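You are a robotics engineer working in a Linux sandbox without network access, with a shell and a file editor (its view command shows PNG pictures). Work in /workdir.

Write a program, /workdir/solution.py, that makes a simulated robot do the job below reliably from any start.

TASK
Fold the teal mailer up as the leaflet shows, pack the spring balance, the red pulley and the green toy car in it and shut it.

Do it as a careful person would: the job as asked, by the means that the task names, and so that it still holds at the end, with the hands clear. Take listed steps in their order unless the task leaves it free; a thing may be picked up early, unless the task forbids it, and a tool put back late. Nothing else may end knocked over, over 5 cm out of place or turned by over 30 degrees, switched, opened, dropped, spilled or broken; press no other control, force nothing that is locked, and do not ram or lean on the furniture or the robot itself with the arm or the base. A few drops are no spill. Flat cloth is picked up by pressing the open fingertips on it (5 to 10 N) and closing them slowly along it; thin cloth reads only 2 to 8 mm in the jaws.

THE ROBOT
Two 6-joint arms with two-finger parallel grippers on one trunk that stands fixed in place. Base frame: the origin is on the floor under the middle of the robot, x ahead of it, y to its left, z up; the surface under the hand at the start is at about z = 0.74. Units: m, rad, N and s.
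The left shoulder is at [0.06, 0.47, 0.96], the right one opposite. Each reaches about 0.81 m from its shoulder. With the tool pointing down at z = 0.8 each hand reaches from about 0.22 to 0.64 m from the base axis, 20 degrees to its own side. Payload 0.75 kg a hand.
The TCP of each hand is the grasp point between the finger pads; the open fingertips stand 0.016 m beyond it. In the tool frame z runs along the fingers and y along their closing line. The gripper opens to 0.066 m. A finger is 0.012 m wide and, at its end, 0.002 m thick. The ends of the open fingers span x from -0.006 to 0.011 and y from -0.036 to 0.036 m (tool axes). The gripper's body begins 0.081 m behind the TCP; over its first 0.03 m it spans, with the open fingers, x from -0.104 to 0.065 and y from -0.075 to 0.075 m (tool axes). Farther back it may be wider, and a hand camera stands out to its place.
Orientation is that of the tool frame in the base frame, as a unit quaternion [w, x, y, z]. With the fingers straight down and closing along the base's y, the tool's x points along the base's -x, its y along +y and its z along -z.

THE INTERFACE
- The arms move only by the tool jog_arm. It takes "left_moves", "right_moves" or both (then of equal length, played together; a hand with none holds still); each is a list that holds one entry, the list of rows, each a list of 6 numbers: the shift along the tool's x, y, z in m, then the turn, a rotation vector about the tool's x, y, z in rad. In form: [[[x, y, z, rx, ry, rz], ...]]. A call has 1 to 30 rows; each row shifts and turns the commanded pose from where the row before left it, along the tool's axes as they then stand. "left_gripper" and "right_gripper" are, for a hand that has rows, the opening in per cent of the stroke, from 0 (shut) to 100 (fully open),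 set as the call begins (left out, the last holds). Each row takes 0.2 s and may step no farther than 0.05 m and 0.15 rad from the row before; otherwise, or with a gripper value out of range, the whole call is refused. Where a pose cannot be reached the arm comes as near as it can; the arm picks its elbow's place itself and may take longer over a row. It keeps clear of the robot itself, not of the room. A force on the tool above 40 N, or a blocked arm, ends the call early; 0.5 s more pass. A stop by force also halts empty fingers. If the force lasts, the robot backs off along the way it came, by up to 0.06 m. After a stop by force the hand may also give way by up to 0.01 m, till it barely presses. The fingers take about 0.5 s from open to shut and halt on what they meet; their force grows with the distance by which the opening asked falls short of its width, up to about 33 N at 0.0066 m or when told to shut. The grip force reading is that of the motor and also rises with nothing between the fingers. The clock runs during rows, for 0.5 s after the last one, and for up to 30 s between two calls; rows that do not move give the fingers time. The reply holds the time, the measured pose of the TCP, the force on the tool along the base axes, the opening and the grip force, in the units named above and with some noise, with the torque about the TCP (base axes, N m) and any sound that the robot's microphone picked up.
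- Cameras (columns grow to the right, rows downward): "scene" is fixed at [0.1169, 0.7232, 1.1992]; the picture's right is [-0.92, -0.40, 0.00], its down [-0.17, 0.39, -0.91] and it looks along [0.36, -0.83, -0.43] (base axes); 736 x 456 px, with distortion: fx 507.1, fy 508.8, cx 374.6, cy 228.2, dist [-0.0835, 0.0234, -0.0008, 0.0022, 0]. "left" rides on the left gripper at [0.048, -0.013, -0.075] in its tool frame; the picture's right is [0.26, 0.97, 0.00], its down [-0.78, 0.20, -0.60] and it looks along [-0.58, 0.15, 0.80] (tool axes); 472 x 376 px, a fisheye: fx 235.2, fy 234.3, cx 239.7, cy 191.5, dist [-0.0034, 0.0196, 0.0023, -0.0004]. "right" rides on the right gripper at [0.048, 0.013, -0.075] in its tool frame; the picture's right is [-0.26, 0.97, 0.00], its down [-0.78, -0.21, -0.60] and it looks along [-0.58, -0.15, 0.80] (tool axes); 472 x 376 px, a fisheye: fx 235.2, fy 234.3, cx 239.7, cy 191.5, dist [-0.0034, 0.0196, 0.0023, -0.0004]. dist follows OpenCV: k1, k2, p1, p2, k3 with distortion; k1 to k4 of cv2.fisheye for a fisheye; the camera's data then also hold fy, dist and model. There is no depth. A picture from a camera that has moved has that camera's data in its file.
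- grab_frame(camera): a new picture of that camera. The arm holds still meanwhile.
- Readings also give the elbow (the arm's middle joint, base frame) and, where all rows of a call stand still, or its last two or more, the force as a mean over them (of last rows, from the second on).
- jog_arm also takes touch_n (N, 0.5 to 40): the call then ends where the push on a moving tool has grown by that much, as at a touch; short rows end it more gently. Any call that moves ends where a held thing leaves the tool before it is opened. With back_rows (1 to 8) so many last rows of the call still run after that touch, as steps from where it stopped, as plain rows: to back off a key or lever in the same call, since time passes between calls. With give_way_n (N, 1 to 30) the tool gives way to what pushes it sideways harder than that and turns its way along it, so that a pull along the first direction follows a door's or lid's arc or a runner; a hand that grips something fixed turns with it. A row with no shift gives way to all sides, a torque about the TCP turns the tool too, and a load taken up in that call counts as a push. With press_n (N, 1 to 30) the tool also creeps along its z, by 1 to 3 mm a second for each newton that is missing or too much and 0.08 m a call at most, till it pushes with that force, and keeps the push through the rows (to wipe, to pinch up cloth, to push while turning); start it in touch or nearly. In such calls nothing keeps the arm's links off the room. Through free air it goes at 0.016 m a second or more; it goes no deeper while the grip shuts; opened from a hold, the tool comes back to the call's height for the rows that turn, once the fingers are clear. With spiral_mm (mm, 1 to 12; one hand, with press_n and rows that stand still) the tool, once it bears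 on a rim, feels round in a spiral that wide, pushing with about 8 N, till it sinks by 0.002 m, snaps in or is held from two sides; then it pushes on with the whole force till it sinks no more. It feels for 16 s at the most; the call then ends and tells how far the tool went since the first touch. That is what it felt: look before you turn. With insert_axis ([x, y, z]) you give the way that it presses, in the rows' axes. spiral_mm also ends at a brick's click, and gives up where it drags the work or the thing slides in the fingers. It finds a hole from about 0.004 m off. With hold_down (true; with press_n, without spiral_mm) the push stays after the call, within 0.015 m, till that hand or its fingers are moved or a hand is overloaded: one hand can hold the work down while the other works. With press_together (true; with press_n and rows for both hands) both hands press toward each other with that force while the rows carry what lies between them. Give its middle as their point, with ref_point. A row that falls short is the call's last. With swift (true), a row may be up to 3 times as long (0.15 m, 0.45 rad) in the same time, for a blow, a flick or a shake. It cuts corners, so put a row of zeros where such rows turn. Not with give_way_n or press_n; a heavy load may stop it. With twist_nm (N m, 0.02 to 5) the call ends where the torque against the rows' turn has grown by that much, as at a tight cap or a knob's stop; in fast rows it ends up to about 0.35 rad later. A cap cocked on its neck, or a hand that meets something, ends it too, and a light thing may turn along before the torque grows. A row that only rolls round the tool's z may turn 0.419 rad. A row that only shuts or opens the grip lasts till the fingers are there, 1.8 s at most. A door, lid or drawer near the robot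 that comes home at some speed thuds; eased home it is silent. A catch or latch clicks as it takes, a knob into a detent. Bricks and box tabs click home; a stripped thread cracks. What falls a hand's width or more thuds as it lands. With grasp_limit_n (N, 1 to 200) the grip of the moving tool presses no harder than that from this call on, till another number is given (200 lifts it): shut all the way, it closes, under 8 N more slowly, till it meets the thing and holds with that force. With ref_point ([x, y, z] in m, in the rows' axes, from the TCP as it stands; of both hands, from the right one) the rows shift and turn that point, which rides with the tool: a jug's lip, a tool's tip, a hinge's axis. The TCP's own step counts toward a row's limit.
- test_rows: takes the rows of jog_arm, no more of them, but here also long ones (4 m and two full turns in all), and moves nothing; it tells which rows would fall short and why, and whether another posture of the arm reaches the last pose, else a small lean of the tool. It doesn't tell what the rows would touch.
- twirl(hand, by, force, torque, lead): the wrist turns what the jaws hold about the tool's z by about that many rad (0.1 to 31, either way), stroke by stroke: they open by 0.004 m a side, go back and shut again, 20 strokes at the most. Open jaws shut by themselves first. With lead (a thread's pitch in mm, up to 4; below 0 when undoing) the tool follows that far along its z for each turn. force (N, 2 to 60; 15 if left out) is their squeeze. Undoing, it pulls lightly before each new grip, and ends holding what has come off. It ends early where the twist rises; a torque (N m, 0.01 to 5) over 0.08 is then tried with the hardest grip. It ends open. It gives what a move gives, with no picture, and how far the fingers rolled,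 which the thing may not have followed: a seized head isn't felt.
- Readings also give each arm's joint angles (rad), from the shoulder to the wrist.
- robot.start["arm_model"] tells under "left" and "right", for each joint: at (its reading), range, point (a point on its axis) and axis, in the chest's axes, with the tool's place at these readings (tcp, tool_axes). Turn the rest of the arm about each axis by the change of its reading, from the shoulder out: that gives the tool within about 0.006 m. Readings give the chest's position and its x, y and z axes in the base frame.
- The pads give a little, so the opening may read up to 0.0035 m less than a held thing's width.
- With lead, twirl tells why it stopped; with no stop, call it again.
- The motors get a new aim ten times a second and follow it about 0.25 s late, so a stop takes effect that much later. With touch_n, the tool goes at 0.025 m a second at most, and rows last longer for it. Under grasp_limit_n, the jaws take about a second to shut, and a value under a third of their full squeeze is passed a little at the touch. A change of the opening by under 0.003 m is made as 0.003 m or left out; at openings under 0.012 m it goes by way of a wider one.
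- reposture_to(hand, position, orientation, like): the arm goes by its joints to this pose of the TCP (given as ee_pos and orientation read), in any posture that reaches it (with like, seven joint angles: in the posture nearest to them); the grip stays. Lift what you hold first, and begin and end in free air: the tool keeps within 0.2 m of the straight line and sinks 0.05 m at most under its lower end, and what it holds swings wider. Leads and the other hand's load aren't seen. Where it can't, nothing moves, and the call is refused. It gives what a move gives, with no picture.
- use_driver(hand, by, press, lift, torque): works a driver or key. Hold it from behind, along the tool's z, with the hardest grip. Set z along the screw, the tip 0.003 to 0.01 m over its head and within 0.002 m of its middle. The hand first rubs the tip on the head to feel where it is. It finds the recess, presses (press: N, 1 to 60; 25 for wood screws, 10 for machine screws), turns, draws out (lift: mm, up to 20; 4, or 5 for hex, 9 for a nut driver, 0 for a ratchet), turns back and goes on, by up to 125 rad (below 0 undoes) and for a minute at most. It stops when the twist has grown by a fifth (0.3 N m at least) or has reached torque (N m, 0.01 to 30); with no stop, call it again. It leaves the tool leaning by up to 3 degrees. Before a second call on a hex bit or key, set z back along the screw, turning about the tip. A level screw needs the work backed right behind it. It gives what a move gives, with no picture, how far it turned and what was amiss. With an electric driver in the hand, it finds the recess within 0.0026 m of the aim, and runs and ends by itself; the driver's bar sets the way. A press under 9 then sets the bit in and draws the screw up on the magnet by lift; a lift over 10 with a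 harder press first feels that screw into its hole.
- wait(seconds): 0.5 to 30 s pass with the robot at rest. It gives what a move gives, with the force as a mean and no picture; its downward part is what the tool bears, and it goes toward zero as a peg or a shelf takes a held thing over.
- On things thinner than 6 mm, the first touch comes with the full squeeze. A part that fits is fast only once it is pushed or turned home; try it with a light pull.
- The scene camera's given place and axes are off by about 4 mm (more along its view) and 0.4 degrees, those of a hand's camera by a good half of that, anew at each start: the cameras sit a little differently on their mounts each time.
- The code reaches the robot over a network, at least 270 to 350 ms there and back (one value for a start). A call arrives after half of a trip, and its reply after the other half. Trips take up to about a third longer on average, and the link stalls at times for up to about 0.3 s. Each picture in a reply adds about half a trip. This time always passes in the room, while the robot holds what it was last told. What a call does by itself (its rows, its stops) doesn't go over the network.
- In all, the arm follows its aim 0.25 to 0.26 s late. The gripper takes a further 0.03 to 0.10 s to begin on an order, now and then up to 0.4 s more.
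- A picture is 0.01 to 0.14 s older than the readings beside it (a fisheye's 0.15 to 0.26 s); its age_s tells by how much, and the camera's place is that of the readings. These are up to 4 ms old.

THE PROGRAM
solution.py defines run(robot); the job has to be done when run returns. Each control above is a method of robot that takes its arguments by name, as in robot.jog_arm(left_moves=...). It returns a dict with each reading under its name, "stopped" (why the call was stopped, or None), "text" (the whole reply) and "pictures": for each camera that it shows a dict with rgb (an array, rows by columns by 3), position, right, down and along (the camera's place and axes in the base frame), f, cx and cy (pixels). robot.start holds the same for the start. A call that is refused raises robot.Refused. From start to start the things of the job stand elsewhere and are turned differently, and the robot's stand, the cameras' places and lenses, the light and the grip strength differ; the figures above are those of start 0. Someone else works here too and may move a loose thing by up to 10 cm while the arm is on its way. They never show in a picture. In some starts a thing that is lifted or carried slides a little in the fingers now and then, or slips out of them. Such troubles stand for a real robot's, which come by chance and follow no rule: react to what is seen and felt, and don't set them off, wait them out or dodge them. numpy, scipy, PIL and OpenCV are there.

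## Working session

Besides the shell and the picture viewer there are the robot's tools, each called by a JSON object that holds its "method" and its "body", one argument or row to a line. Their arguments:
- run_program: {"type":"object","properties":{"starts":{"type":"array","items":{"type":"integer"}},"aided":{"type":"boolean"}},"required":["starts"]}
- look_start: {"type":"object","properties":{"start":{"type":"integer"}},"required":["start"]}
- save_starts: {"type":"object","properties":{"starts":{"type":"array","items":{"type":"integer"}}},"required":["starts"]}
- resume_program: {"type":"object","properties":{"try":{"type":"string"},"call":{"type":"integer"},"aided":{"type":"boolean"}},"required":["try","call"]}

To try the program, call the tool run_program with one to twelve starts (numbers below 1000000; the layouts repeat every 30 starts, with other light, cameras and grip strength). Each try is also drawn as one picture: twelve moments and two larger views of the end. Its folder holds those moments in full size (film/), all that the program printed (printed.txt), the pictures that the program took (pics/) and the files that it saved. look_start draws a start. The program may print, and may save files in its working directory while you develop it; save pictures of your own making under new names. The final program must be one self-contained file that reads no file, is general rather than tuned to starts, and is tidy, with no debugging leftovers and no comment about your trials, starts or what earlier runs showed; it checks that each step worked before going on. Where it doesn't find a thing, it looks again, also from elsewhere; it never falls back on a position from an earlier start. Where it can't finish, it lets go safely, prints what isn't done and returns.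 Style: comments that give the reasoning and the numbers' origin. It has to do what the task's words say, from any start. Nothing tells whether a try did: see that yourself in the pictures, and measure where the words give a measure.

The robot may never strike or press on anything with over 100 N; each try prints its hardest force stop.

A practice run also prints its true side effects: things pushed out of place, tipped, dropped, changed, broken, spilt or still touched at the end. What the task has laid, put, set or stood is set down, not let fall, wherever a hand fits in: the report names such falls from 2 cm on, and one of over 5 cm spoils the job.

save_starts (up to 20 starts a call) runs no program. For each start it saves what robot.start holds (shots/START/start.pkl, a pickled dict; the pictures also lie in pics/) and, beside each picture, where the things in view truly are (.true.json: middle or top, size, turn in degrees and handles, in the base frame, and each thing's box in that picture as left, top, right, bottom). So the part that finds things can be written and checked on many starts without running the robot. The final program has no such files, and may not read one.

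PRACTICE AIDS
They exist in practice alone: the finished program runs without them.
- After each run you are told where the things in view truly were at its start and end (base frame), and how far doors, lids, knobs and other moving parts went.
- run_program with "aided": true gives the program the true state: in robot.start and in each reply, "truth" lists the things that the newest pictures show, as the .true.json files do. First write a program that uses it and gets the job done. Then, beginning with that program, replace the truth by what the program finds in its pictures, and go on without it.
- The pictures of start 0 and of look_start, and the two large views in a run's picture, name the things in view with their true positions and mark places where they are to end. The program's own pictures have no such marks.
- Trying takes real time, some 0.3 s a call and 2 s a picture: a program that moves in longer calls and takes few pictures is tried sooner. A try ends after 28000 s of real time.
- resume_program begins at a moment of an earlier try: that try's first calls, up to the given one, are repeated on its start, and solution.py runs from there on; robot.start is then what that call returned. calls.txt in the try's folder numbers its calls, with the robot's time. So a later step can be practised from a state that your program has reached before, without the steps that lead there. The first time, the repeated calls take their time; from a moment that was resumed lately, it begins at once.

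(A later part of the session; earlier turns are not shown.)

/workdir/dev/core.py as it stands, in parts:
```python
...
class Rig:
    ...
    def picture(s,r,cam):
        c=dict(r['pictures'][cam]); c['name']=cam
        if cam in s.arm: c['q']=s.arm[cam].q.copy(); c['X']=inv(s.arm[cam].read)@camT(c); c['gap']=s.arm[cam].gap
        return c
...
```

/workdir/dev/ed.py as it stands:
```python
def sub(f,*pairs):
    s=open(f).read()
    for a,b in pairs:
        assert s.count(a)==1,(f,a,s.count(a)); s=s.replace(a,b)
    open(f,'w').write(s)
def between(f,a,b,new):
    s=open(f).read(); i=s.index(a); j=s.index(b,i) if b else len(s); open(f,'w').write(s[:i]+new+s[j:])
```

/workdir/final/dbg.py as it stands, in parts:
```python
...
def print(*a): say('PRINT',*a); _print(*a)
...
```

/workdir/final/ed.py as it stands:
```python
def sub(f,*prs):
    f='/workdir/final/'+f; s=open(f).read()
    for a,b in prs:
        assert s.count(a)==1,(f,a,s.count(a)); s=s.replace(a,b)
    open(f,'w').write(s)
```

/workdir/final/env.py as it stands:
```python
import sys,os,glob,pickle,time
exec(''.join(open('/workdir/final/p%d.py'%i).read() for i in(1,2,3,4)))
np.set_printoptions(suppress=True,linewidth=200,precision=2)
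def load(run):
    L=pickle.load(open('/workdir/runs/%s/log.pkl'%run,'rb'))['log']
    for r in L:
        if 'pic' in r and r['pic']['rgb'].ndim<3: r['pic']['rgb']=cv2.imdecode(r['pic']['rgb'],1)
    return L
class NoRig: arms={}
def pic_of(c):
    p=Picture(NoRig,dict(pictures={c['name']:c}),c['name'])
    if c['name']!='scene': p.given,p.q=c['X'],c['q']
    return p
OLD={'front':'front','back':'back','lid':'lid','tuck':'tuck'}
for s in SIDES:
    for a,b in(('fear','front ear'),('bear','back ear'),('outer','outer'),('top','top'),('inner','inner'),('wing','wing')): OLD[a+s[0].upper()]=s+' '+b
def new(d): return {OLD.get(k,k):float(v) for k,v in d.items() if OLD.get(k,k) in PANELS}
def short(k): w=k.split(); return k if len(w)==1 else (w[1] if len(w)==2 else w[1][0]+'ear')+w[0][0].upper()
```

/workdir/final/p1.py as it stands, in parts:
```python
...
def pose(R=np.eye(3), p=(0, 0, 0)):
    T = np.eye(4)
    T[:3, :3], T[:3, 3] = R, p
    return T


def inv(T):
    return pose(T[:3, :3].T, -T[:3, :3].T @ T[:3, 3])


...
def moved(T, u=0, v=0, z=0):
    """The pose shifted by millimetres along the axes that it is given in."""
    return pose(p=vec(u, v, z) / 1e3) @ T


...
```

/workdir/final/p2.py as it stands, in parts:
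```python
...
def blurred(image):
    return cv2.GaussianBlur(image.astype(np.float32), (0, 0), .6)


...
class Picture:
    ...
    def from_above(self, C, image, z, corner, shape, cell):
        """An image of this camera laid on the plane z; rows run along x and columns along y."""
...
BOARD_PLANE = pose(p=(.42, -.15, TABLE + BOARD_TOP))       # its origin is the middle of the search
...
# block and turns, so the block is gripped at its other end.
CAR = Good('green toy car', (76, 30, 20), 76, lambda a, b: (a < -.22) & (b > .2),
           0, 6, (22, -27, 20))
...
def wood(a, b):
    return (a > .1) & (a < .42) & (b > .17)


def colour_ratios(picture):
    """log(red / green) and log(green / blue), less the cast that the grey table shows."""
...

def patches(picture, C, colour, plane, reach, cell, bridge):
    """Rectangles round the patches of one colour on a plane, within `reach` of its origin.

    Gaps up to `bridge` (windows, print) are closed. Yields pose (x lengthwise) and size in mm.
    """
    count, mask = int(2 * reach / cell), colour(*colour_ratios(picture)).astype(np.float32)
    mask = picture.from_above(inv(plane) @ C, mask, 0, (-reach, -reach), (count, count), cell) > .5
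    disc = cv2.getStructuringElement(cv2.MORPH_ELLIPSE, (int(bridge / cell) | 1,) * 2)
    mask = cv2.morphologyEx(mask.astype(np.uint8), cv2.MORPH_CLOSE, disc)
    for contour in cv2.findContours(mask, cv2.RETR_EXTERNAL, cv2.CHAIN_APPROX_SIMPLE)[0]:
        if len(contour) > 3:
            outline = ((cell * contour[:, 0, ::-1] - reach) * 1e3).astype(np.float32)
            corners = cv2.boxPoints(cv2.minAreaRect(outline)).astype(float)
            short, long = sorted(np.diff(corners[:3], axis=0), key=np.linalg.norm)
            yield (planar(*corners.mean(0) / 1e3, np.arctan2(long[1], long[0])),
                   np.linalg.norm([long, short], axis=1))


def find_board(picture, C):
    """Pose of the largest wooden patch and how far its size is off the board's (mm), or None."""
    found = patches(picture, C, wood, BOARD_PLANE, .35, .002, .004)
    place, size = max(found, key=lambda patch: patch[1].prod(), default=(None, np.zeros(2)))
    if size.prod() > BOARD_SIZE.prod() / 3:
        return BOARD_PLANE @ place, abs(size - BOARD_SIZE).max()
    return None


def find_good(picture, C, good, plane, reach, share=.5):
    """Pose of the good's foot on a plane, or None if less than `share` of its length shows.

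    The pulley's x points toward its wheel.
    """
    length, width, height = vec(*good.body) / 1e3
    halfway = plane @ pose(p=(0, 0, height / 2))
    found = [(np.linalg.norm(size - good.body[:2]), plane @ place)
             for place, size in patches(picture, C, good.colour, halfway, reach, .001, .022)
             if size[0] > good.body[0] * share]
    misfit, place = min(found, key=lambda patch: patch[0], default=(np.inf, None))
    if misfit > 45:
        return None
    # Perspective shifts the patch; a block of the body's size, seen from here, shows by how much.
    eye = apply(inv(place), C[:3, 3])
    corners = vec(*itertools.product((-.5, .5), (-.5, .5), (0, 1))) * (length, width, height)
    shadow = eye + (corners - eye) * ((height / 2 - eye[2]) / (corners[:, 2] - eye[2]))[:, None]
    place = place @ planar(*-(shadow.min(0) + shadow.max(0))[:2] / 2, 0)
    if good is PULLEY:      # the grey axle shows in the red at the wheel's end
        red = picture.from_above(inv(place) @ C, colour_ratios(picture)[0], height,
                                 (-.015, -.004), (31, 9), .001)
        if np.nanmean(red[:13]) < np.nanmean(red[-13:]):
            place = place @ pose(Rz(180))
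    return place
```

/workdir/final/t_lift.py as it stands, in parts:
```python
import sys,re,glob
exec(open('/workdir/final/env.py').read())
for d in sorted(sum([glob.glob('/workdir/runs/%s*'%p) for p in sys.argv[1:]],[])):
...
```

```bash
cd /workdir && sed -n 330,828p final/p3.py; cat final/ed.py
```

```text
    for _ in range(4):
        lag = {a.side: (apply(a.goal, a.point) - apply(a.true(), a.point)) * (1e3, 1e3, 0)
               for a in arms}
        if max(map(np.linalg.norm, lag.values())) < 3:
            break
        rig.move({a.side: [a.goal] for a in arms}, rows=2, still=1,
                 push={a.side: a.push + np.clip(.3 * lag[a.side], -2, 2) for a in arms})


def drag(hand, target):
    """Slides the mailer with the hand that presses on its floor. One fingertip cannot turn it."""
    rig = hand.rig
    way = target[:3, 3] - rig.mailer[:3, 3]
    pull = rig.mailer[:3, :3].T @ unit(way) * hand.mirror * SLIDING / 3
    hand.go(push=(0, 0, -SLIDING), rows=2)
    hand.go(hand.local(pose(p=way) @ hand.arm.goal), push=pull - (0, 0, SLIDING),
            step=.008, still=1)
    haul(rig, [hand.side])
    rig.mailer = pose(p=way) @ rig.mailer
    release(rig)


def straighten(hand, target):
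    """Slides and turns the box with the hand that grips its wall."""
    rig = hand.rig
    hand.go(push=(0, 0, 0), rows=2)
    grip = inv(rig.mailer) @ hand.arm.goal
    hand.go([hand.local(between(rig.mailer, target, t) @ grip) for t in steps(0, 1, .2)],
            step=.008, turn=.05, still=2)
    rig.mailer = target
    release(rig)


# Where fingertips may press the blank, as (u, v): the farther apart, the better they turn it.
PRESS_SPOTS = ((0, 180), (0, 125), (35, 60), (85, 108), (165, 60))


def turn_blank(rig, target, spots):
    """Slides and turns the blank under the shut fingertips of both hands."""
    hands, point, start = [Hand(rig, side) for side in SIDES], vec(.009, 0, TIP), rig.mailer
    axes, spot = {}, {}
    for hand in hands:
        hand.work_with(point)
        axes[hand.side] = hand.mirrored(pose(aim(90, 65)))[:3, :3]
        # Nearer than x = 0.275 the finger rail would meet the robot's stand.
        options = [vec(u, v, CARD) * hand.mirror / 1e3 for u, v in spots]
        spot[hand.side] = next((p for p in options if min(apply(start, p)[0], apply(target, p)[0])
                                > .275), options[-1])

    def poses(places, z=0):
        return {side: [tip_at(axes[side], apply(M, spot[side]) * 1e3 + (0, 0, z), point)
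                       for M in places] for side in SIDES}

    for hand in hands:
        hand.travel(hand.local(poses([start], 70)[hand.side][0]), 0)
    rig.move(poses([start], 10), free=True)
    rig.settle(*SIDES)
    for hand in hands:
        hand.touch(hand.local(poses([start])[hand.side][0]), 2.5)
        axes[hand.side] = hand.arm.goal[:3, :3]
        spot[hand.side] = apply(inv(start) @ hand.arm.goal, point)
        hand.bear(SLIDING)
    down, pull = vec(0, 0, -SLIDING), {}
    for side in SIDES:
        way = apply(target, spot[side]) - apply(start, spot[side])
        pull[side] = way / (np.linalg.norm(way) + .004) * SLIDING / 3 + down
    rig.move(poses([between(start, target, t) for t in steps(0, 1, .2)]), pull, step=.008, still=2)
    haul(rig, SIDES)
    rig.mailer = target
    rig.move(poses([target]), dict.fromkeys(SIDES, down))
    rig.move(poses([target], 8), dict.fromkeys(SIDES, (0, 0, 0)), rows=3)
    rig.move(poses([target], 60), free=True)


# ==================================================================================================
# Front wall, back wall and ears
# ==================================================================================================

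def lift_edge(hand, u, hinge, length, top, force, held_at, seconds=0):
    """Bends up a flap that lies flat, so that a finger fits under it.

    The flap reaches from its crease at v = hinge outward by `length`. One pad pushes on its cut
    edge toward the holding hand and carries it up by friction, which holds to about `top` degrees.
    """
    hand.work_with(MIDDLE + (0, OPEN / 2e3, 0))
    inward, table = unit((held_at[0] - u, held_at[1] - hinge - length, 0)) * force, 0

    def tip(radius, angle=0, up=0):
        c, s = cos_sin(angle)
        return jaws(hinge + radius * c, table + up + radius * s, 75, OPEN, OUTER, u, 0)

    hand.travel(tip(length + 5, 0, 60), OPEN)
    for out in (5, 10):
        hand.arrive(tip(length + out, 0, 10))
        felt = hand.touch(tip(length + out), 4)
        if felt < CARD + .4:        # else the tip stands on the card
            break
    hand.arm.table, table = felt - .5, felt + .3
    for _ in range(3):      # the tip must slide on the table; where it sticks, it goes a bit higher
        hand.go(tip(length - 1), push=inward - (0, 0, 1), rows=3, still=1)
        if hand.place()[1] < hinge + length + 2.5 or hand.upward_force() < 10:
            break
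        table += .7
    hinge += np.clip(hand.place()[1] - hinge - length, -6, 3)       # the edge is where it is felt
    hand.go(tip(length, 0, 6), push=inward, rows=4)
    hand.go([tip(length, a) for a in steps(np.degrees(6 / length), top, np.degrees(3 / length))],
            push=inward * .7 - (0, 0, 1.5))
    if seconds:
        hand.dwell(seconds)
    hand.go(tip(length + 2, top), push=(0, 0, 0), rows=2)
    hand.go(tip(length + 20, top * .6))


def ear_pinch(end, wall, rise, up=36, out=10):
    """Pads on the ear of the back (end = 1) or front wall, `up` along it and `out` from its root.

    Near the table the hand cannot lie in the wall's plane, so the ear is bent into the hand's.
    """
    name, ear = WALL[end], f'left {WALL[end]} ear'
    z = aim(90, rise)[:, 2]
    _, along_wall, off_wall = frames({name: wall})[name][:3, :3].T @ z
    F = frames({name: wall, ear: np.degrees(np.arctan2(-off_wall, -along_wall))})[ear]
    R = np.array([np.cross(F[:3, 2], z), F[:3, 2], z]).T
    if (R[:, 0] @ F[:3, 0] > 0) != (end > 0):       # this roll suits the wall's whole swing
        R = R * (-1, -1, 1)
    return tip_at(R, on_card(F, end * (54 + up), 85 + out))


def raise_wall(hand, end):
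    """Takes the wall by its lifted ear and holds it at 143 degrees, from where it returns to 84.

    Farther than that the ear's corner would meet the side flap.
    """
    def swing(start, stop):
        return [ear_pinch(end, a, np.interp(a, (0, 50), (42, 35))) for a in steps(start, stop, 4)]

    hand.work_with(MIDDLE)
    angle, table = hand.rig.angles[WALL[end]], hand.arm.table
    if angle < 12:      # still flat: the lower finger slides in under the ear
        angle, under = 0, moved(ear_pinch(end, 0, 42, 33, 28), z=1 + table)
        hand.travel(moved(under, 0, 30, 35), 45)
        hand.arrive(moved(under, v=30))
        hand.go(under, step=.006)
        hand.go(gap=10, still=2)
        hand.go(moved(ear_pinch(end, 0, 42), z=table), step=.006)
    else:
        hand.travel(backed(swing(angle, angle)[0], 70), 45)
        hand.arrive(swing(angle, angle)[0], step=.012)
    hand.go(gap=0, still=2)
    if hand.arm.gap < 1:
        raise Setback('the ear is not between the fingers')
    for start, stop, force in ((0, 40, 2.5), (40, 90, 2.5), (90, 143, 2)):
        if stop > angle:
            hand.go(swing(max(start, angle), stop), push=(-force * end, 0, 0))
    hand.dwell(30)
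    hand.go(swing(143, 90), push=(0, 0, 0))
    hand.go(gap=53, still=2)        # wide, and then out on the level, so that no finger hooks it
    hand.shift(v=60)


def fold_ear(hand, end):
    """Sweeps an ear in with shut fingertips and holds it at 150 degrees; it returns to about 87."""
    name, ear = WALL[end], f'left {WALL[end]} ear'
    # At the back the finger rail stands upright, to pass the lid's wing, and comes within 2 cm of
    # the table. Where the board has forced the mailer far to the left, the rail passes over its
    # corner, so the hand keeps 8 mm higher.
    cramped = np.interp(hand.rig.bench[1, 3], (.16, BENCH_Y_MOST), (0, 1))
    cramped *= hand.side == 'right' and end > 0

    def sweep(angle, wall=84):
        # The tip sinks toward the floor as it goes in, to stay under the wall, which leans inward.
        up = np.interp(angle, (20, 70, 130), (33, 25, 13))
        up += cramped * np.interp(angle, (90, 130), (8, 0))
        tip = on_card(frames({name: wall, ear: angle})[ear], end * (54 + up), 121, -5.5)
        extra = np.interp(angle, (-20, 45), (6, 0))
        if end > 0:
            azimuth = np.interp(angle, (0, 90, 170), (75, 90, 105))
            return tip_at(aim(azimuth, 37 + max(extra, 2 * cramped)) @ Rz(-90), tip)
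        return tip_at(aim(np.interp(angle, (90, 170), (80, 70)), 40 + extra) @ Rz(-135), tip)

    hand.work_with(MIDDLE)
    behind = moved(sweep(-20, hand.rig.angles[name]), 11 if end > 0 else -17)
    hand.travel(moved(behind, 0, 40, 30), 0)
    hand.arrive(behind)
    # Unless the ear's push is met, the soft arm gives way and the tip slides toward the crease.
    for start, stop, force in ((-10, 90, 1.5), (90, 140, 1), (140, 150, .5)):
        hand.go([sweep(a) for a in steps(start, stop, 9)], push=(0, -force, 0))
    hand.dwell(20)
    hand.go([sweep(a) for a in steps(150, 75, 10)], push=(0, 0, 0))
    hand.shift(0, 60, 50)


def square_walls(hand):
    """Folding the ears leaves front and back wall leaning out, and so the ears too high for the
    side walls to roll over. Both are pushed just past upright, the back one by the lid's wing."""
    def front(u, z=48):
        return jaws(62, z, 72, u=u, lean=14)

    def back(u, v=104, z=128):
        return jaws(v, z, 38, u=u, lean=0)

    hand.work_with(MIDDLE)
    hand.travel(front(-98, 85), 0)
    hand.arrive(front(-98))
    hand.go(front(-59), step=.008, still=2)
    hand.go(front(-90), step=.008)
    hand.go(front(-90, 90))
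    behind = 84 + 128 * np.tan(np.radians(90 - hand.rig.angles['back']))
    hand.travel(back(behind, 155, 150))
    hand.arrive(back(behind))
    hand.go(back(51), step=.008, still=2)
    hand.go(back(98), step=.008)
    hand.go(back(98, 160, 150))


# ==================================================================================================
# Side walls
# ==================================================================================================

def on_outer(outer, up, off=0):
    """(v, z) of a point `up` mm along the outer wall and `off` mm outside its middle."""
    return vec(88.2, CARD / 2) + up * cos_sin(outer) + off * cos_sin(outer - 90)


def on_inner(outer, top, inner, along):
    """(v, z) of a point on the inner wall's outside, `along` mm from its crease."""
    total = outer + top + inner
    return (on_outer(outer, 59.1) + 6.8 * cos_sin(outer + top) + along * cos_sin(total)
            + CARD / 2 * cos_sin(total - 90))


def raise_side(hand):
    """Scoops up the side flap with one finger and bends it over the ears.

    The crease with the greatest load takes all the bending: the bottom one till the outer wall
    meets the ears, then the top one. Let go, the flap stands as an open L.
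    """
    def finger(p, rise):
        return jaws(*p, rise, 56, OUTER)

    hand.work_with(MIDDLE)
    low = 4.5 + hand.arm.table
    hand.travel(finger((222, 40), 58), 56)
    hand.arrive(finger((217, low), 58))
    hand.go()
    hand.go([finger((202, low), 54), finger((172, low + 4), 50)], step=.008)
    if hand.error()[1] > 14:
        raise Setback('the finger met the edge of the flap')
    for outer, rise in ((25, 48), (50, 48), (70, 50), (90, 52)):
        hand.go(finger(on_inner(outer, 3, 15, 15), rise), step=.008)
    for top, rise in ((20, 52), (40, 54), (60, 56), (80, 58), (95, 60)):
        hand.go(finger(on_inner(91, top, 15, 15), rise), step=.005)
    hand.dwell(5)
    hand.go([finger(on_inner(outer, top, 15, 15), 56)
             for outer, top in ((88, 60), (65, 45), (40, 40))], step=.008)
    hand.shift(v=25)


def roll_over(hand):
    """The inner finger carries the open L over the ears, and the closing jaws turn it down."""
    def finger(outer, bend, rise, gap, out=0):
        top = min(bend - 10, 92)        # the top crease takes the first right angle
        return jaws(*on_inner(outer, top, bend - top, 41) + (out, 0), rise, gap, INNER)

    hand.travel(finger(45, 57, 62, 56, 55), 56)
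    hand.go(finger(45, 57, 62, 56, 12), free=True)
    for stage in ((50, 60, 65), (70, 72, 70), (83, 85, 72), (85, 105, 74)):
        hand.go(finger(*stage, 56), step=.006)
    for stage in ((87, 120, 77, 52), (89, 135, 82, 42), (90, 150, 87, 33)):
        hand.go(finger(*stage), gap=stage[-1], push=(0, 0, -3), rows=3)
    hand.go(jaws(79, hand.place()[2], 90), gap=22, push=(0, 0, 0), rows=3)


def curl_over(hand):
    """For a flap that has been rolled and has sprung out again, and so is curled too tightly for
    roll_over: the outer finger stands the wall up, then the inner one turns the curl down."""
    def finger(outer, off=2):
        return jaws(*on_outer(outer, 42, off), min(outer - 4, 50), OPEN, OUTER)

    start = min(hand.rig.angles[hand.own('outer')], 70)
    hand.travel(moved(finger(start - 4, 8), v=40), OPEN)
    hand.go(finger(start - 4, 8), free=True)
    for outer in steps(start, 90, 18):
        hand.go(finger(outer), push=(0, -2.5, 0), step=.006)
    for top, inner, rise in ((47, 64, 50), (58, 70, 58), (70, 76, 68), (82, 82, 80)):
        tip = on_inner(90, top, inner, 17)
        gap = (90 - tip[0]) / cos_sin(rise)[1]      # keeps the outer finger on the wall's outside
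        hand.go(jaws(*tip, rise, gap, INNER), gap=gap, push=(0, -2.5, -2), rows=3, still=1)
    hand.go(jaws(81, 45, 90), gap=20, push=(0, 0, 0), rows=2)


def roll_side(hand):
    """Rolls the raised flap into a double wall and draws its tabs down into the floor's slots."""
    rig = hand.rig
    rig.clicks = 0
    hand.work_with(MIDDLE)
    curled = rig.angles[hand.own('top')] + rig.angles[hand.own('inner')] >= 85
    (curl_over if curled else roll_over)(hand)
    # The grip sets the wall's thickness, and with that whether the tabs stand over their slots.
    for grip in (13, 17, 10, 20):
        hand.go(jaws(83.5, 29, 90))
        # The tabs scrape across the floor, so the hand lifts a little while it squeezes.
        hand.go(jaws(84.5, 31, 90), gap=0, push=(0, 0, 2), rows=3, still=2)
        if hand.arm.gap > 11:
            hand.go(push=(0, 0, 7), rows=2, still=2)
        if hand.arm.gap > 11:       # the finished wall is 10 mm thick
            raise Setback('the wall does not close')
        hand.go(push=(0, 0, 0), still=3, grasp_limit_n=grip)
        hand.arm.goal = hand.arm.true()
        for force in range(12, 37, 4):      # in steps, so that the pads do not shoot down the wall
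            hand.go(push=(0, 0, -force), rows=2, still=1)
            if rig.clicks or hand.error()[2] < -7 or hand.upward_force() > 30:
                break
        hand.arm.goal = hand.arm.true()
        hand.go(push=(0, 0, 0), rows=2)
        hand.go(gap=20, still=2, grasp_limit_n=200)
        if rig.clicks:
            break
    hand.go(jaws(84.5, 30, 90), gap=36, still=1)
    hand.shift(z=80)


def press_ridge(hand, forces):
    """Presses a rolled wall home from above."""
    def ridge(z):
        return tip_at(aim(180, 76, (0, 1, 0)), (-8, 82.5, z))

    hand.work_with(MIDDLE)
    hand.travel(ridge(100), 0)
    hand.arrive(ridge(72))
    hand.go(ridge(63), step=.004)
    for force in forces:
        hand.go(push=(0, 0, -force), rows=2, still=1)
    hand.go(push=(0, 0, 0), rows=2)
    hand.shift(z=50)


# ==================================================================================================
# Tuck, wings and lid
# ==================================================================================================
# The lid has no catch. It stays shut because the tuck springs against the front wall, so the tuck
# must never be bent much past 115 degrees, and so rests at 54. It is bent on to enter the box only
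# while the lid goes down, starting from nearly upright.

POISED = {'lid': 13, 'tuck': 54}
LID_SPRING = 35     # degrees by which the lid returns from wherever it has been bent to


def on_lid(lid, along, behind=0):
    return on_card(frames({'back': 90, 'lid': lid})['lid'], 113 + along, 0, -behind)


def fold_tuck(hand, lid_to=None):
    """Takes the tuck by its end and sets its crease; before that, if asked, the lid's as well."""
    lid, tuck = hand.rig.angles['lid'], hand.rig.angles['tuck']
    # The hand comes aslant from beyond an upright tuck's free edge. The more the tuck hangs over,
    # the less room the robot's stand and the table leave there, so the slant goes the other way.
    skew = cos_sin(np.interp(lid + tuck, (0, 165), (25, -20)))

    def grip(lid, tuck):
        F = frames({'back': 90, 'lid': lid, 'tuck': tuck})['tuck']
        R = tool_axes(-F[:3, :3] @ (skew[1], skew[0], 0), F[:3, 0])
        return tip_at(R, on_card(F, 241.7, 60))

    hand.pinch(grip(lid, tuck), 60)
    if lid_to is not None and abs(lid - lid_to) > 5:
        past = lid_to + LID_SPRING * np.sign(lid_to - lid)
        hand.go([grip(a, tuck) for a in (*steps(lid, past, 6), *steps(past, lid_to, 7))])
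        lid = lid_to
    past = 110 if tuck < 68 else 20
    hand.go([grip(lid, a) for a in steps(tuck, past, 6)])
    hand.go([grip(lid, a) for a in steps(past, 57.5, 7)])
    hand.unpinch(60)


def fold_wing(hand):
    """Carries the wing to 80 degrees, as far as the hand gets round. It returns to about 44."""
    def grip(wing):
        F = frames({'back': 88, 'left wing': wing})['left wing']
        c, s = cos_sin(58)
        return tip_at(tool_axes(-F[:3, :3] @ (s, c, 0), -F[:3, 0]), on_card(F, 178, 115.7))

    start = hand.rig.angles[hand.own('wing')]
    hand.pinch(grip(start), 50)
    hand.go([grip(a) for a in steps(start, 80, 6)])
    hand.dwell(10)
    hand.go([grip(a) for a in steps(80, 45, 7)])
    hand.unpinch(45)


def crease_wing(hand):
    """Straddles the lid's edge and squeezes the wing almost flat on the lid. It returns to about
    92 degrees, which passes inside the side wall."""
    def astride(u, v):
        return tip_at(aim(90, 20), (u, v, 118))

    def front_finger_on(wing):      # 35 mm out on the wing, with the jaws 50 mm open
        c, s = cos_sin(wing)
        return astride(52.5 - 35 * s + 2 * c + 25, 76.7 + 35 * c + 2 * s)

    start = hand.rig.angles[hand.own('wing')] - 12
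    hand.work_with(MIDDLE)
    hand.travel(moved(front_finger_on(start), v=50), 50)
    hand.arrive(moved(front_finger_on(start), v=8))
    for wing in steps(start + 5, 140, 19):
        hand.go([front_finger_on(wing - 9), front_finger_on(wing)],
                push=-1.5 * vec(*cos_sin(wing), 0), step=.006)
    hand.go(astride(52, 48), gap=30, push=(0, 0, 0), rows=3)
    hand.go(astride(52, 48), gap=18, rows=3, still=2)
    if abs(hand.error()[:2]).max() < 10:        # else the wing is not in the jaws
        hand.dwell(30)
    hand.go(astride(45, 55), gap=46, rows=3, still=1)
    hand.go(astride(45, 135))


def lean_lid(hand):
    """Bends the lid back to rest at -30 degrees, which makes room for the hand that packs."""
    def fingers(lid, off=0):
        return tip_at(aim(163, np.interp(lid, (-60, 0), (55, 40))),
                      on_lid(lid, 82, -5 - off) - (0, 5, 0))

    hand.work_with(MIDDLE)
    hand.travel(backed(fingers(0, 25), 50), 0)
    hand.go(fingers(0, 25), free=True)
    for start, stop in ((10, -25), (-25, -50), (-50, -68)):
        hand.go([fingers(a) for a in steps(start, stop, 5)], push=(1, 0, -.5))
    hand.go([fingers(a) for a in steps(-68, -25, 8)], push=(0, 0, 0))
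    hand.go(backed(hand.goal(), 70))


def swing_lid(hand):
    """Pushes the leaning lid forward from behind, near the holding hand so that the box stays."""
    def fingers(lid, off=0):
        # While the lid leans back, only its upper edge can be reached from above.
        tip = on_lid(lid, 88, 4) if lid > 0 else on_lid(lid, 106) + (9, 0, -17)
        return tip_at(aim(90, 65, (0, 1, 0)), tip + (off, -20, 0))

    first = hand.rig.angles['lid'] - 7
    hand.work_with(MIDDLE)
    hand.travel(moved(fingers(first, 20), 0, 30, 65), 0)
    hand.go(fingers(first, 20), free=True)
    for start, stop in ((first, 0), (0, 30), (30, 50)):
        hand.go([fingers(a) for a in steps(start, stop, 5)], push=(-1, 0, -1))
    hand.go([fingers(a) for a in steps(50, 0, 8)], push=(0, 0, 0))
    hand.shift(15, 20, 60)


def lid_jaws(rear, tilt, gap, v=0, lean=5):
    """Jaws that close along u, the rear fingertip at `rear`, the wrist `tilt` toward the front."""
    return tip_at(Ry(-tilt) @ aim(90, 90 - lean, (0, 1, 0)),
                  rear + (0, v, 0) - gap / 2 * Ry(-tilt)[:, 0])


def lid_press(lid, tilt):
    """The rear fingertip on the lid; the front one hangs free beyond the front wall."""
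    return lid_jaws(on_lid(lid, 72), tilt, 56)


def tuck_in(hand):
    """Takes lid and tuck in a fork from above, bends the tuck under and leads it into the box.

    With the lid upright the fork's push goes into the table and does not shift the box.
    """
    def fork(lid, tuck, slack=0):
        """Pose and opening with the front fingertip on the tuck and the rear one behind the lid."""
        tilt = np.interp(lid, (-20, 10, 70), (-10, 5, 28))
        front = on_card(frames({'back': 90, 'lid': lid, 'tuck': tuck})['tuck'], 247.7, 0, 0)
        across, normal = Ry(-tilt)[:, 0], on_lid(lid, 0, 1) - on_lid(lid, 0)
        gap = (on_lid(lid, 0) - front) @ normal / (across @ normal) + slack
        return lid_jaws(front + across * gap, tilt, gap, -5, 12), gap

    start = hand.rig.angles['lid']
    T, gap = fork(start, hand.rig.angles['tuck'], 12)
    hand.work_with(MIDDLE)
    hand.travel(backed(T, 50), gap)
    hand.arrive(backed(T, 6))
    for tuck, slack in ((75, 9), (95, 7), (107, 4), (117, 0)):
        T, gap = fork(start, tuck, slack)
        hand.go(T, gap=gap, push=(0, 0, -2), rows=3)
        if hand.error()[2] > 7:     # a tuck that bends holds the hand up by 3 mm at most
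            raise Setback('the fingers have missed the tuck')
    for lid in (*steps(start, 52, 12), 58, 64, 70):
        T, gap = fork(lid, 117)
        hand.go(T, gap=gap, push=(-.5, 0, -2), rows=3)
    hand.go(lid_press(72, 10), gap=56, push=(0, 0, -1), rows=3)


def press_lid(hand):
    """Presses the lid home and holds it there, so that its crease takes what set it can."""
    for lid, tilt in ((78, 0), (84, -8), (90, -12)):
        hand.go(lid_press(lid, tilt), rows=2)
    for force in (3, 6, 10):
        hand.go(push=(0, 0, -force), rows=2, still=1)
    hand.rig.call('wait', seconds=30)
    hand.go(push=(0, 0, 0), rows=2)
    hand.shift(z=12, step=.003)
    hand.shift(z=60, step=.01)


def sub(f,*prs):
    f='/workdir/final/'+f; s=open(f).read()
    for a,b in prs:
        assert s.count(a)==1,(f,a,s.count(a)); s=s.replace(a,b)
    open(f,'w').write(s)
```

```bash
cd /workdir && cp -r final /workdir/final_069 && python3 - <<'E'
exec(open('/workdir/final/ed.py').read())
sub('p2.py',
('''def patches(picture, C, colour, plane, reach, cell, bridge):
    """Rectangles round the patches of one colour on a plane, within `reach` of its origin.

    Gaps up to `bridge` (windows, print) are closed. Yields pose (x lengthwise) and size in mm.
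    """
    count, mask = int(2 * reach / cell), colour(*colour_ratios(picture)).astype(np.float32)
    mask = picture.from_above(inv(plane) @ C, mask, 0, (-reach, -reach), (count, count), cell) > .5
    disc = cv2.getStructuringElement(cv2.MORPH_ELLIPSE, (int(bridge / cell) | 1,) * 2)
    mask = cv2.morphologyEx(mask.astype(np.uint8), cv2.MORPH_CLOSE, disc)
''','''def underside(picture):
    """A car that has fallen on its back shows little green, but a chassis at about half of the
    table's brightness."""
    (a, b), bright = colour_ratios(picture), blurred(picture.rgb).mean(2)
    grey = np.hypot(a, b) < .3
    return (grey | CAR.colour(a, b)) & (bright < .7 * np.percentile(bright[grey], 70))


def patches(picture, C, mask, plane, reach, cell, bridge, neck=0):
    """Rectangles round the patches of a picture's mask on a plane, within `reach` of its origin.

    Gaps up to `bridge` (windows, print) are closed, and necks up to `neck` are cut. Yields pose
    (x lengthwise) and size in mm.
    """
    count, mask = int(2 * reach / cell), mask.astype(np.float32)
    mask = picture.from_above(inv(plane) @ C, mask, 0, (-reach, -reach), (count, count), cell) > .5
    for operation, width in ((cv2.MORPH_CLOSE, bridge), (cv2.MORPH_OPEN, neck)):
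        disc = cv2.getStructuringElement(cv2.MORPH_ELLIPSE, (int(width / cell) | 1,) * 2)
        mask = cv2.morphologyEx(mask.astype(np.uint8), operation, disc)
'''),
("found = patches(picture, C, wood, BOARD_PLANE, .35, .002, .004)","found = patches(picture, C, wood(*colour_ratios(picture)), BOARD_PLANE, .35, .002, .004)"),
('''    found = [(np.linalg.norm(size - good.body[:2]), plane @ place)
             for place, size in patches(picture, C, good.colour, halfway, reach, .001, .022)
             if size[0] > good.body[0] * share]
    misfit, place = min(found, key=lambda patch: patch[0], default=(np.inf, None))
    if misfit > 45:
        return None
''','''
    def likest(mask, bridge, neck=0):
        found = [(np.linalg.norm(size - good.body[:2]), plane @ place)
                 for place, size in patches(picture, C, mask, halfway, reach, .001, bridge, neck)
                 if size[0] > good.body[0] * share]
        return min(found, key=lambda patch: patch[0], default=(np.inf, None))

    misfit, place = likest(good.colour(*colour_ratios(picture)), .022)
    if good is CAR and misfit > 15:     # fingers and floor are dark too, so the size must fit well
        overturned = likest(underside(picture), .004, .02)
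        if overturned[0] < 15:
            misfit, place = overturned
    if misfit > 45:
        return None
'''))
E
cat > /tmp/a.py <<'E'
exec(open('/workdir/final/env.py').read())
tot=0
for run in sys.argv[1:]:
    L=load(run); P=[r for r in L if 'pic' in r and r['pic']['name']=='right' and ('seek' in r['tag'] or 'look_at' in r['tag'] or 'pick' in r['tag'] or 'stow' in r['tag'])]
    car=None
    for r in P:
        p=pic_of(r['pic']); t=[t for t in r['truth'] or [] if t['name']=='green toy car']
        car=t[0] if t else None; tot+=1
        for plane in (moved(BOARD_PLANE,v=100),):
            half=plane@pose(p=(0,0,.01))
            for place,size in patches(p,r['T'],underside(p),half,.4,.001,.004,.02):
                m=np.linalg.norm(size-(76,30))
                d=np.linalg.norm((plane@place)[:2,3]-car['centre'][:2])*1e3 if car else 999
                if (m<22 and d>30) or (d<30 and car['tilt']>90): print(run,r['n'],r['tag'],'misfit %.0f'%m,size,'d %.0f'%d,(plane@place)[:2,3],car and car['tilt'])
print(tot)
E
time python3 /tmp/a.py $(cd runs; ls -d 069_* 068_*)
```

```text
068_start24 18 look_at<see_board misfit 21 [71. 50.] d 457 [0.78 0.04] 0
068_start24 653 look_at<seek misfit 21 [63. 46.] d 461 [0.79 0.04] 0
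068_start24 680 look_at<seek misfit 16 [77.9  46.19] d 297 [ 0.25 -0.23] 0
068_start24 684 look_at<seek misfit 20 [60. 42.] d 418 [0.79 0.04] 0
068_start24 716 look_at<seek misfit 15 [67.76 42.36] d 415 [0.79 0.04] 0
068_start24 744 look_at<seek misfit 16 [75.66 46.24] d 283 [ 0.22 -0.2 ] 0
068_start25 696 look_at<seek misfit 17 [78.39 46.57] d 312 [ 0.23 -0.23] 0
068_start25 698 look_at<seek misfit 21 [55.94 36.37] d 257 [ 0.25 -0.18] 0
068_start25 698 look_at<seek misfit 14 [64.24 37.69] d 225 [0.22 0.22] 0
068_start25 702 look_at<seek misfit 13 [75.08 43.21] d 183 [ 0.23 -0.07] 0
068_start25 749 stow<pack misfit 3 [75.73 26.54] d 138 [0.4  0.18] 0
068_start25 762 look_at<seek misfit 13 [65.59 37.  ] d 232 [0.22 0.22] 0
068_start27 676 look_at<seek misfit 16 [77.02 46.45] d 308 [ 0.25 -0.24] 0
068_start27 682 look_at<seek misfit 9 [75. 39.] d 78 [ 0.44 -0.01] 0
068_start27 711 look_at<seek misfit 4 [74.73 26.05] d 173 [ 0.46 -0.11] 0
068_start27 711 look_at<seek misfit 14 [86.22 39.68] d 309 [0.21 0.29] 0
068_start27 750 look_at<pack_goods misfit 22 [55.07 36.58] d 233 [ 0.25 -0.16] 0
068_start27 750 look_at<pack_goods misfit 14 [65.71 39.31] d 271 [0.22 0.25] 0
068_start29 667 look_at<seek misfit 7 [69.25 33.13] d 487 [ 0.79 -0.06] 0
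068_start29 669 look_at<seek misfit 16 [62. 37.] d 224 [ 0.22 -0.1 ] 0
068_start29 728 look_at<seek misfit 11 [69.99 39.35] d 322 [0.21 0.32] 0
068_start29 733 look_at<seek misfit 20 [56. 33.] d 420 [ 0.79 -0.05] 0
068_start29 735 look_at<seek misfit 19 [89.11 44.1 ] d 406 [ 0.78 -0.06] 0
068_start29 752 stow<pack misfit 13 [63.01 28.71] d 304 [0.49 0.33] 0
068_start29 767 look_at<pack_goods misfit 22 [55.07 36.34] d 237 [ 0.25 -0.15] 0
068_start29 767 look_at<pack_goods misfit 11 [67.16 37.34] d 273 [0.21 0.26] 0
068_start38 736 look_at<seek misfit 13 [68. 40.] d 490 [0.78 0.03] 0
068_start38 764 look_at<seek misfit 16 [77.02 45.59] d 299 [ 0.25 -0.23] 0
068_start38 770 look_at<seek misfit 22 [54.62 25.02] d 423 [0.8  0.03] 0
068_start38 770 look_at<seek misfit 18 [76.65 48.07] d 475 [ 0.42 -0.43] 0
068_start38 788 stow<pack misfit 15 [64.3  39.59] d 94 [0.32 0.12] 0
068_start38 838 look_at<pack_goods misfit 14 [78.71 43.37] d 261 [0.22 0.25] 0
068_start48 756 look_at<seek misfit 17 [71.36 46.05] d 252 [ 0.25 -0.43] 0
068_start48 756 look_at<seek misfit 14 [78.92 44.17] d 211 [ 0.23 -0.02] 0
068_start48 781 look_at<seek misfit 16 [75.18 45.99] d 305 [ 0.24 -0.2 ] 0
068_start48 783 look_at<seek misfit 9 [73.28 38.55] d 232 [0.22 0.26] 0
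068_start48 818 look_at<seek misfit 18 [58.23 31.44] d 265 [0.22 0.29] 0
068_start48 838 stow<pack misfit 17 [92.68 33.04] d 143 [0.41 0.2 ] 0
068_start48 838 stow<pack misfit 7 [71.76 24.19] d 252 [0.3  0.31] 0
068_start48 851 look_at<seek misfit 14 [64.41 37.19] d 210 [0.22 0.22] 0
068_start48 857 look_at<seek misfit 9 [76.24 39.33] d 230 [0.22 0.24] 0
069_start22 642 look_at<seek misfit 16 [75.66 45.96] d 306 [ 0.25 -0.23] 0
069_start22 667 stow<pack misfit 14 [62.19 26.78] d 379 [0.11 0.32] 0
069_start22 678 look_at<seek misfit 18 [88. 43.] d 310 [0.21 0.3 ] 0
069_start22 712 look_at<seek misfit 15 [75.18 45.03] d 288 [ 0.22 -0.2 ] 0
069_start22 716 look_at<pack_goods misfit 14 [77.1 44.1] d 259 [0.22 0.25] 0
069_start28 677 look_at<seek misfit 17 [77.89 46.89] d 301 [ 0.25 -0.23] 0
069_start28 679 look_at<seek misfit 22 [55.07 36.3 ] d 247 [ 0.27 -0.18] 0
069_start28 700 stow<pack misfit 18 [58.69 26.87] d 166 [0.21 0.05] 0
069_start28 700 stow<pack misfit 21 [56.07 35.09] d 235 [ 0.15 -0.01] 0
069_start28 711 look_at<seek misfit 10 [76.2  39.65] d 314 [0.21 0.31] 0
069_start28 746 look_at<seek misfit 16 [77.82 46.33] d 284 [ 0.22 -0.19] 0
069_start28 750 look_at<pack_goods misfit 16 [81.02 45.19] d 261 [0.22 0.25] 0
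069_start32 667 stow<pack misfit 21 [55.04 31.61] d 203 [ 0.53 -0.08] 20
069_start32 678 look_at<seek misfit 17 [77.02 46.95] d 299 [ 0.25 -0.24] 0
069_start32 711 look_at<seek misfit 14 [84. 42.] d 323 [0.2  0.31] 0
069_start32 750 look_at<pack_goods misfit 12 [69.82 39.87] d 268 [0.22 0.24] 0
069_start34 641 look_at<seek misfit 38 [39.11 38.84] d 30 [ 0.32 -0.13] 167
069_start34 643 look_at<seek misfit 48 [100.67  71.24] d 20 [ 0.27 -0.11] 167
069_start34 667 look_at<seek misfit 40 [100.86  61.57] d 24 [ 0.27 -0.11] 167
069_start34 669 look_at<seek misfit 4 [72.47 28.79] d 5 [ 0.29 -0.12] 167
069_start34 692 look_at<seek misfit 52 [105.13  73.  ] d 23 [ 0.27 -0.11] 167
069_start35 652 pick<pack misfit 15 [82.04 43.73] d 277 [0.76 0.03] 0
069_start35 675 look_at<seek misfit 16 [76.16 46.45] d 305 [ 0.25 -0.23] 0
069_start35 677 look_at<seek misfit 15 [73.93 45.02] d 295 [ 0.26 -0.23] 0
069_start35 715 look_at<seek misfit 17 [90.34 39.35] d 98 [ 0.45 -0.03] 0
069_start35 742 look_at<seek misfit 17 [76.53 46.75] d 296 [ 0.22 -0.2 ] 0
069_start35 744 look_at<seek misfit 18 [88.21 43.53] d 226 [0.23 0.21] 0
069_start35 746 look_at<pack_goods misfit 20 [56.82 36.91] d 239 [ 0.25 -0.15] 0
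069_start37 808 look_at<seek misfit 18 [79.26 47.38] d 316 [ 0.25 -0.23] 0
069_start37 810 look_at<seek misfit 13 [66. 38.] d 241 [0.22 0.24] 0
069_start37 876 look_at<seek misfit 14 [63. 36.] d 252 [0.22 0.24] 0
069_start37 880 look_at<seek misfit 16 [75.66 46.  ] d 279 [ 0.22 -0.2 ] 0
069_start37 882 look_at<seek misfit 21 [55.95 36.81] d 258 [ 0.25 -0.19] 0
069_start37 882 look_at<seek misfit 10 [73.14 39.24] d 239 [0.22 0.22] 0
069_start39 696 stow<pack misfit 17 [59.57 25.13] d 300 [0.5  0.32] 0
069_start39 746 look_at<pack_goods misfit 21 [55.94 36.47] d 249 [ 0.24 -0.16] 0
069_start43 662 look_at<seek misfit 17 [78.37 47.08] d 308 [ 0.24 -0.23] 0
069_start43 664 look_at<seek misfit 21 [55.94 36.47] d 255 [ 0.26 -0.18] 0
069_start43 668 look_at<seek misfit 22 [87.43 48.24] d 247 [ 0.23 -0.15] 0
069_start43 684 stow<pack misfit 18 [58.52 30.77] d 248 [0.3  0.28] 0
069_start43 695 look_at<seek misfit 15 [85.16 41.5 ] d 309 [0.2 0.3] 0
069_start43 733 look_at<pack_goods misfit 21 [55.95 36.52] d 238 [ 0.24 -0.15] 0
069_start43 735 look_at<seek misfit 21 [86.01 48.41] d 284 [ 0.22 -0.19] 0
069_start43 737 look_at<seek misfit 22 [55.07 36.34] d 249 [ 0.26 -0.18] 0
069_start43 739 look_at<pack_goods misfit 22 [55.07 36.34] d 238 [ 0.24 -0.15] 0
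069_start43 739 look_at<pack_goods misfit 18 [82.97 46.51] d 252 [0.22 0.24] 0
069_start43 741 look_at<seek misfit 17 [79.81 46.81] d 283 [ 0.22 -0.19] 0
069_start43 743 look_at<seek misfit 22 [55.07 36.34] d 249 [ 0.26 -0.18] 0
069_start43 747 look_at<seek misfit 17 [78.87 46.63] d 283 [ 0.22 -0.19] 0
069_start43 749 look_at<seek misfit 22 [92.2  44.37] d 234 [0.2  0.21] 0
069_start44 780 look_at<seek misfit 14 [70.38 42.94] d 303 [0.21 0.31] 0
069_start44 804 stow<pack misfit 11 [87.   27.57] d 274 [0.48 0.32] 0
069_start44 815 look_at<seek misfit 15 [74.3  45.34] d 291 [ 0.23 -0.19] 0
069_start44 819 look_at<pack_goods misfit 14 [83.26 41.71] d 256 [0.22 0.26] 0
069_start47 718 look_at<seek misfit 18 [78.39 47.56] d 308 [ 0.25 -0.24] 0
069_start47 720 look_at<seek misfit 20 [57.3  37.06] d 257 [ 0.26 -0.19] 0
069_start47 748 look_at<seek misfit 9 [78. 39.] d 317 [0.21 0.31] 0
069_start47 787 look_at<pack_goods misfit 12 [71.27 41.45] d 275 [0.22 0.25] 0
348
real	0m29.008s
user	0m51.281s
sys	0m0.972s
```

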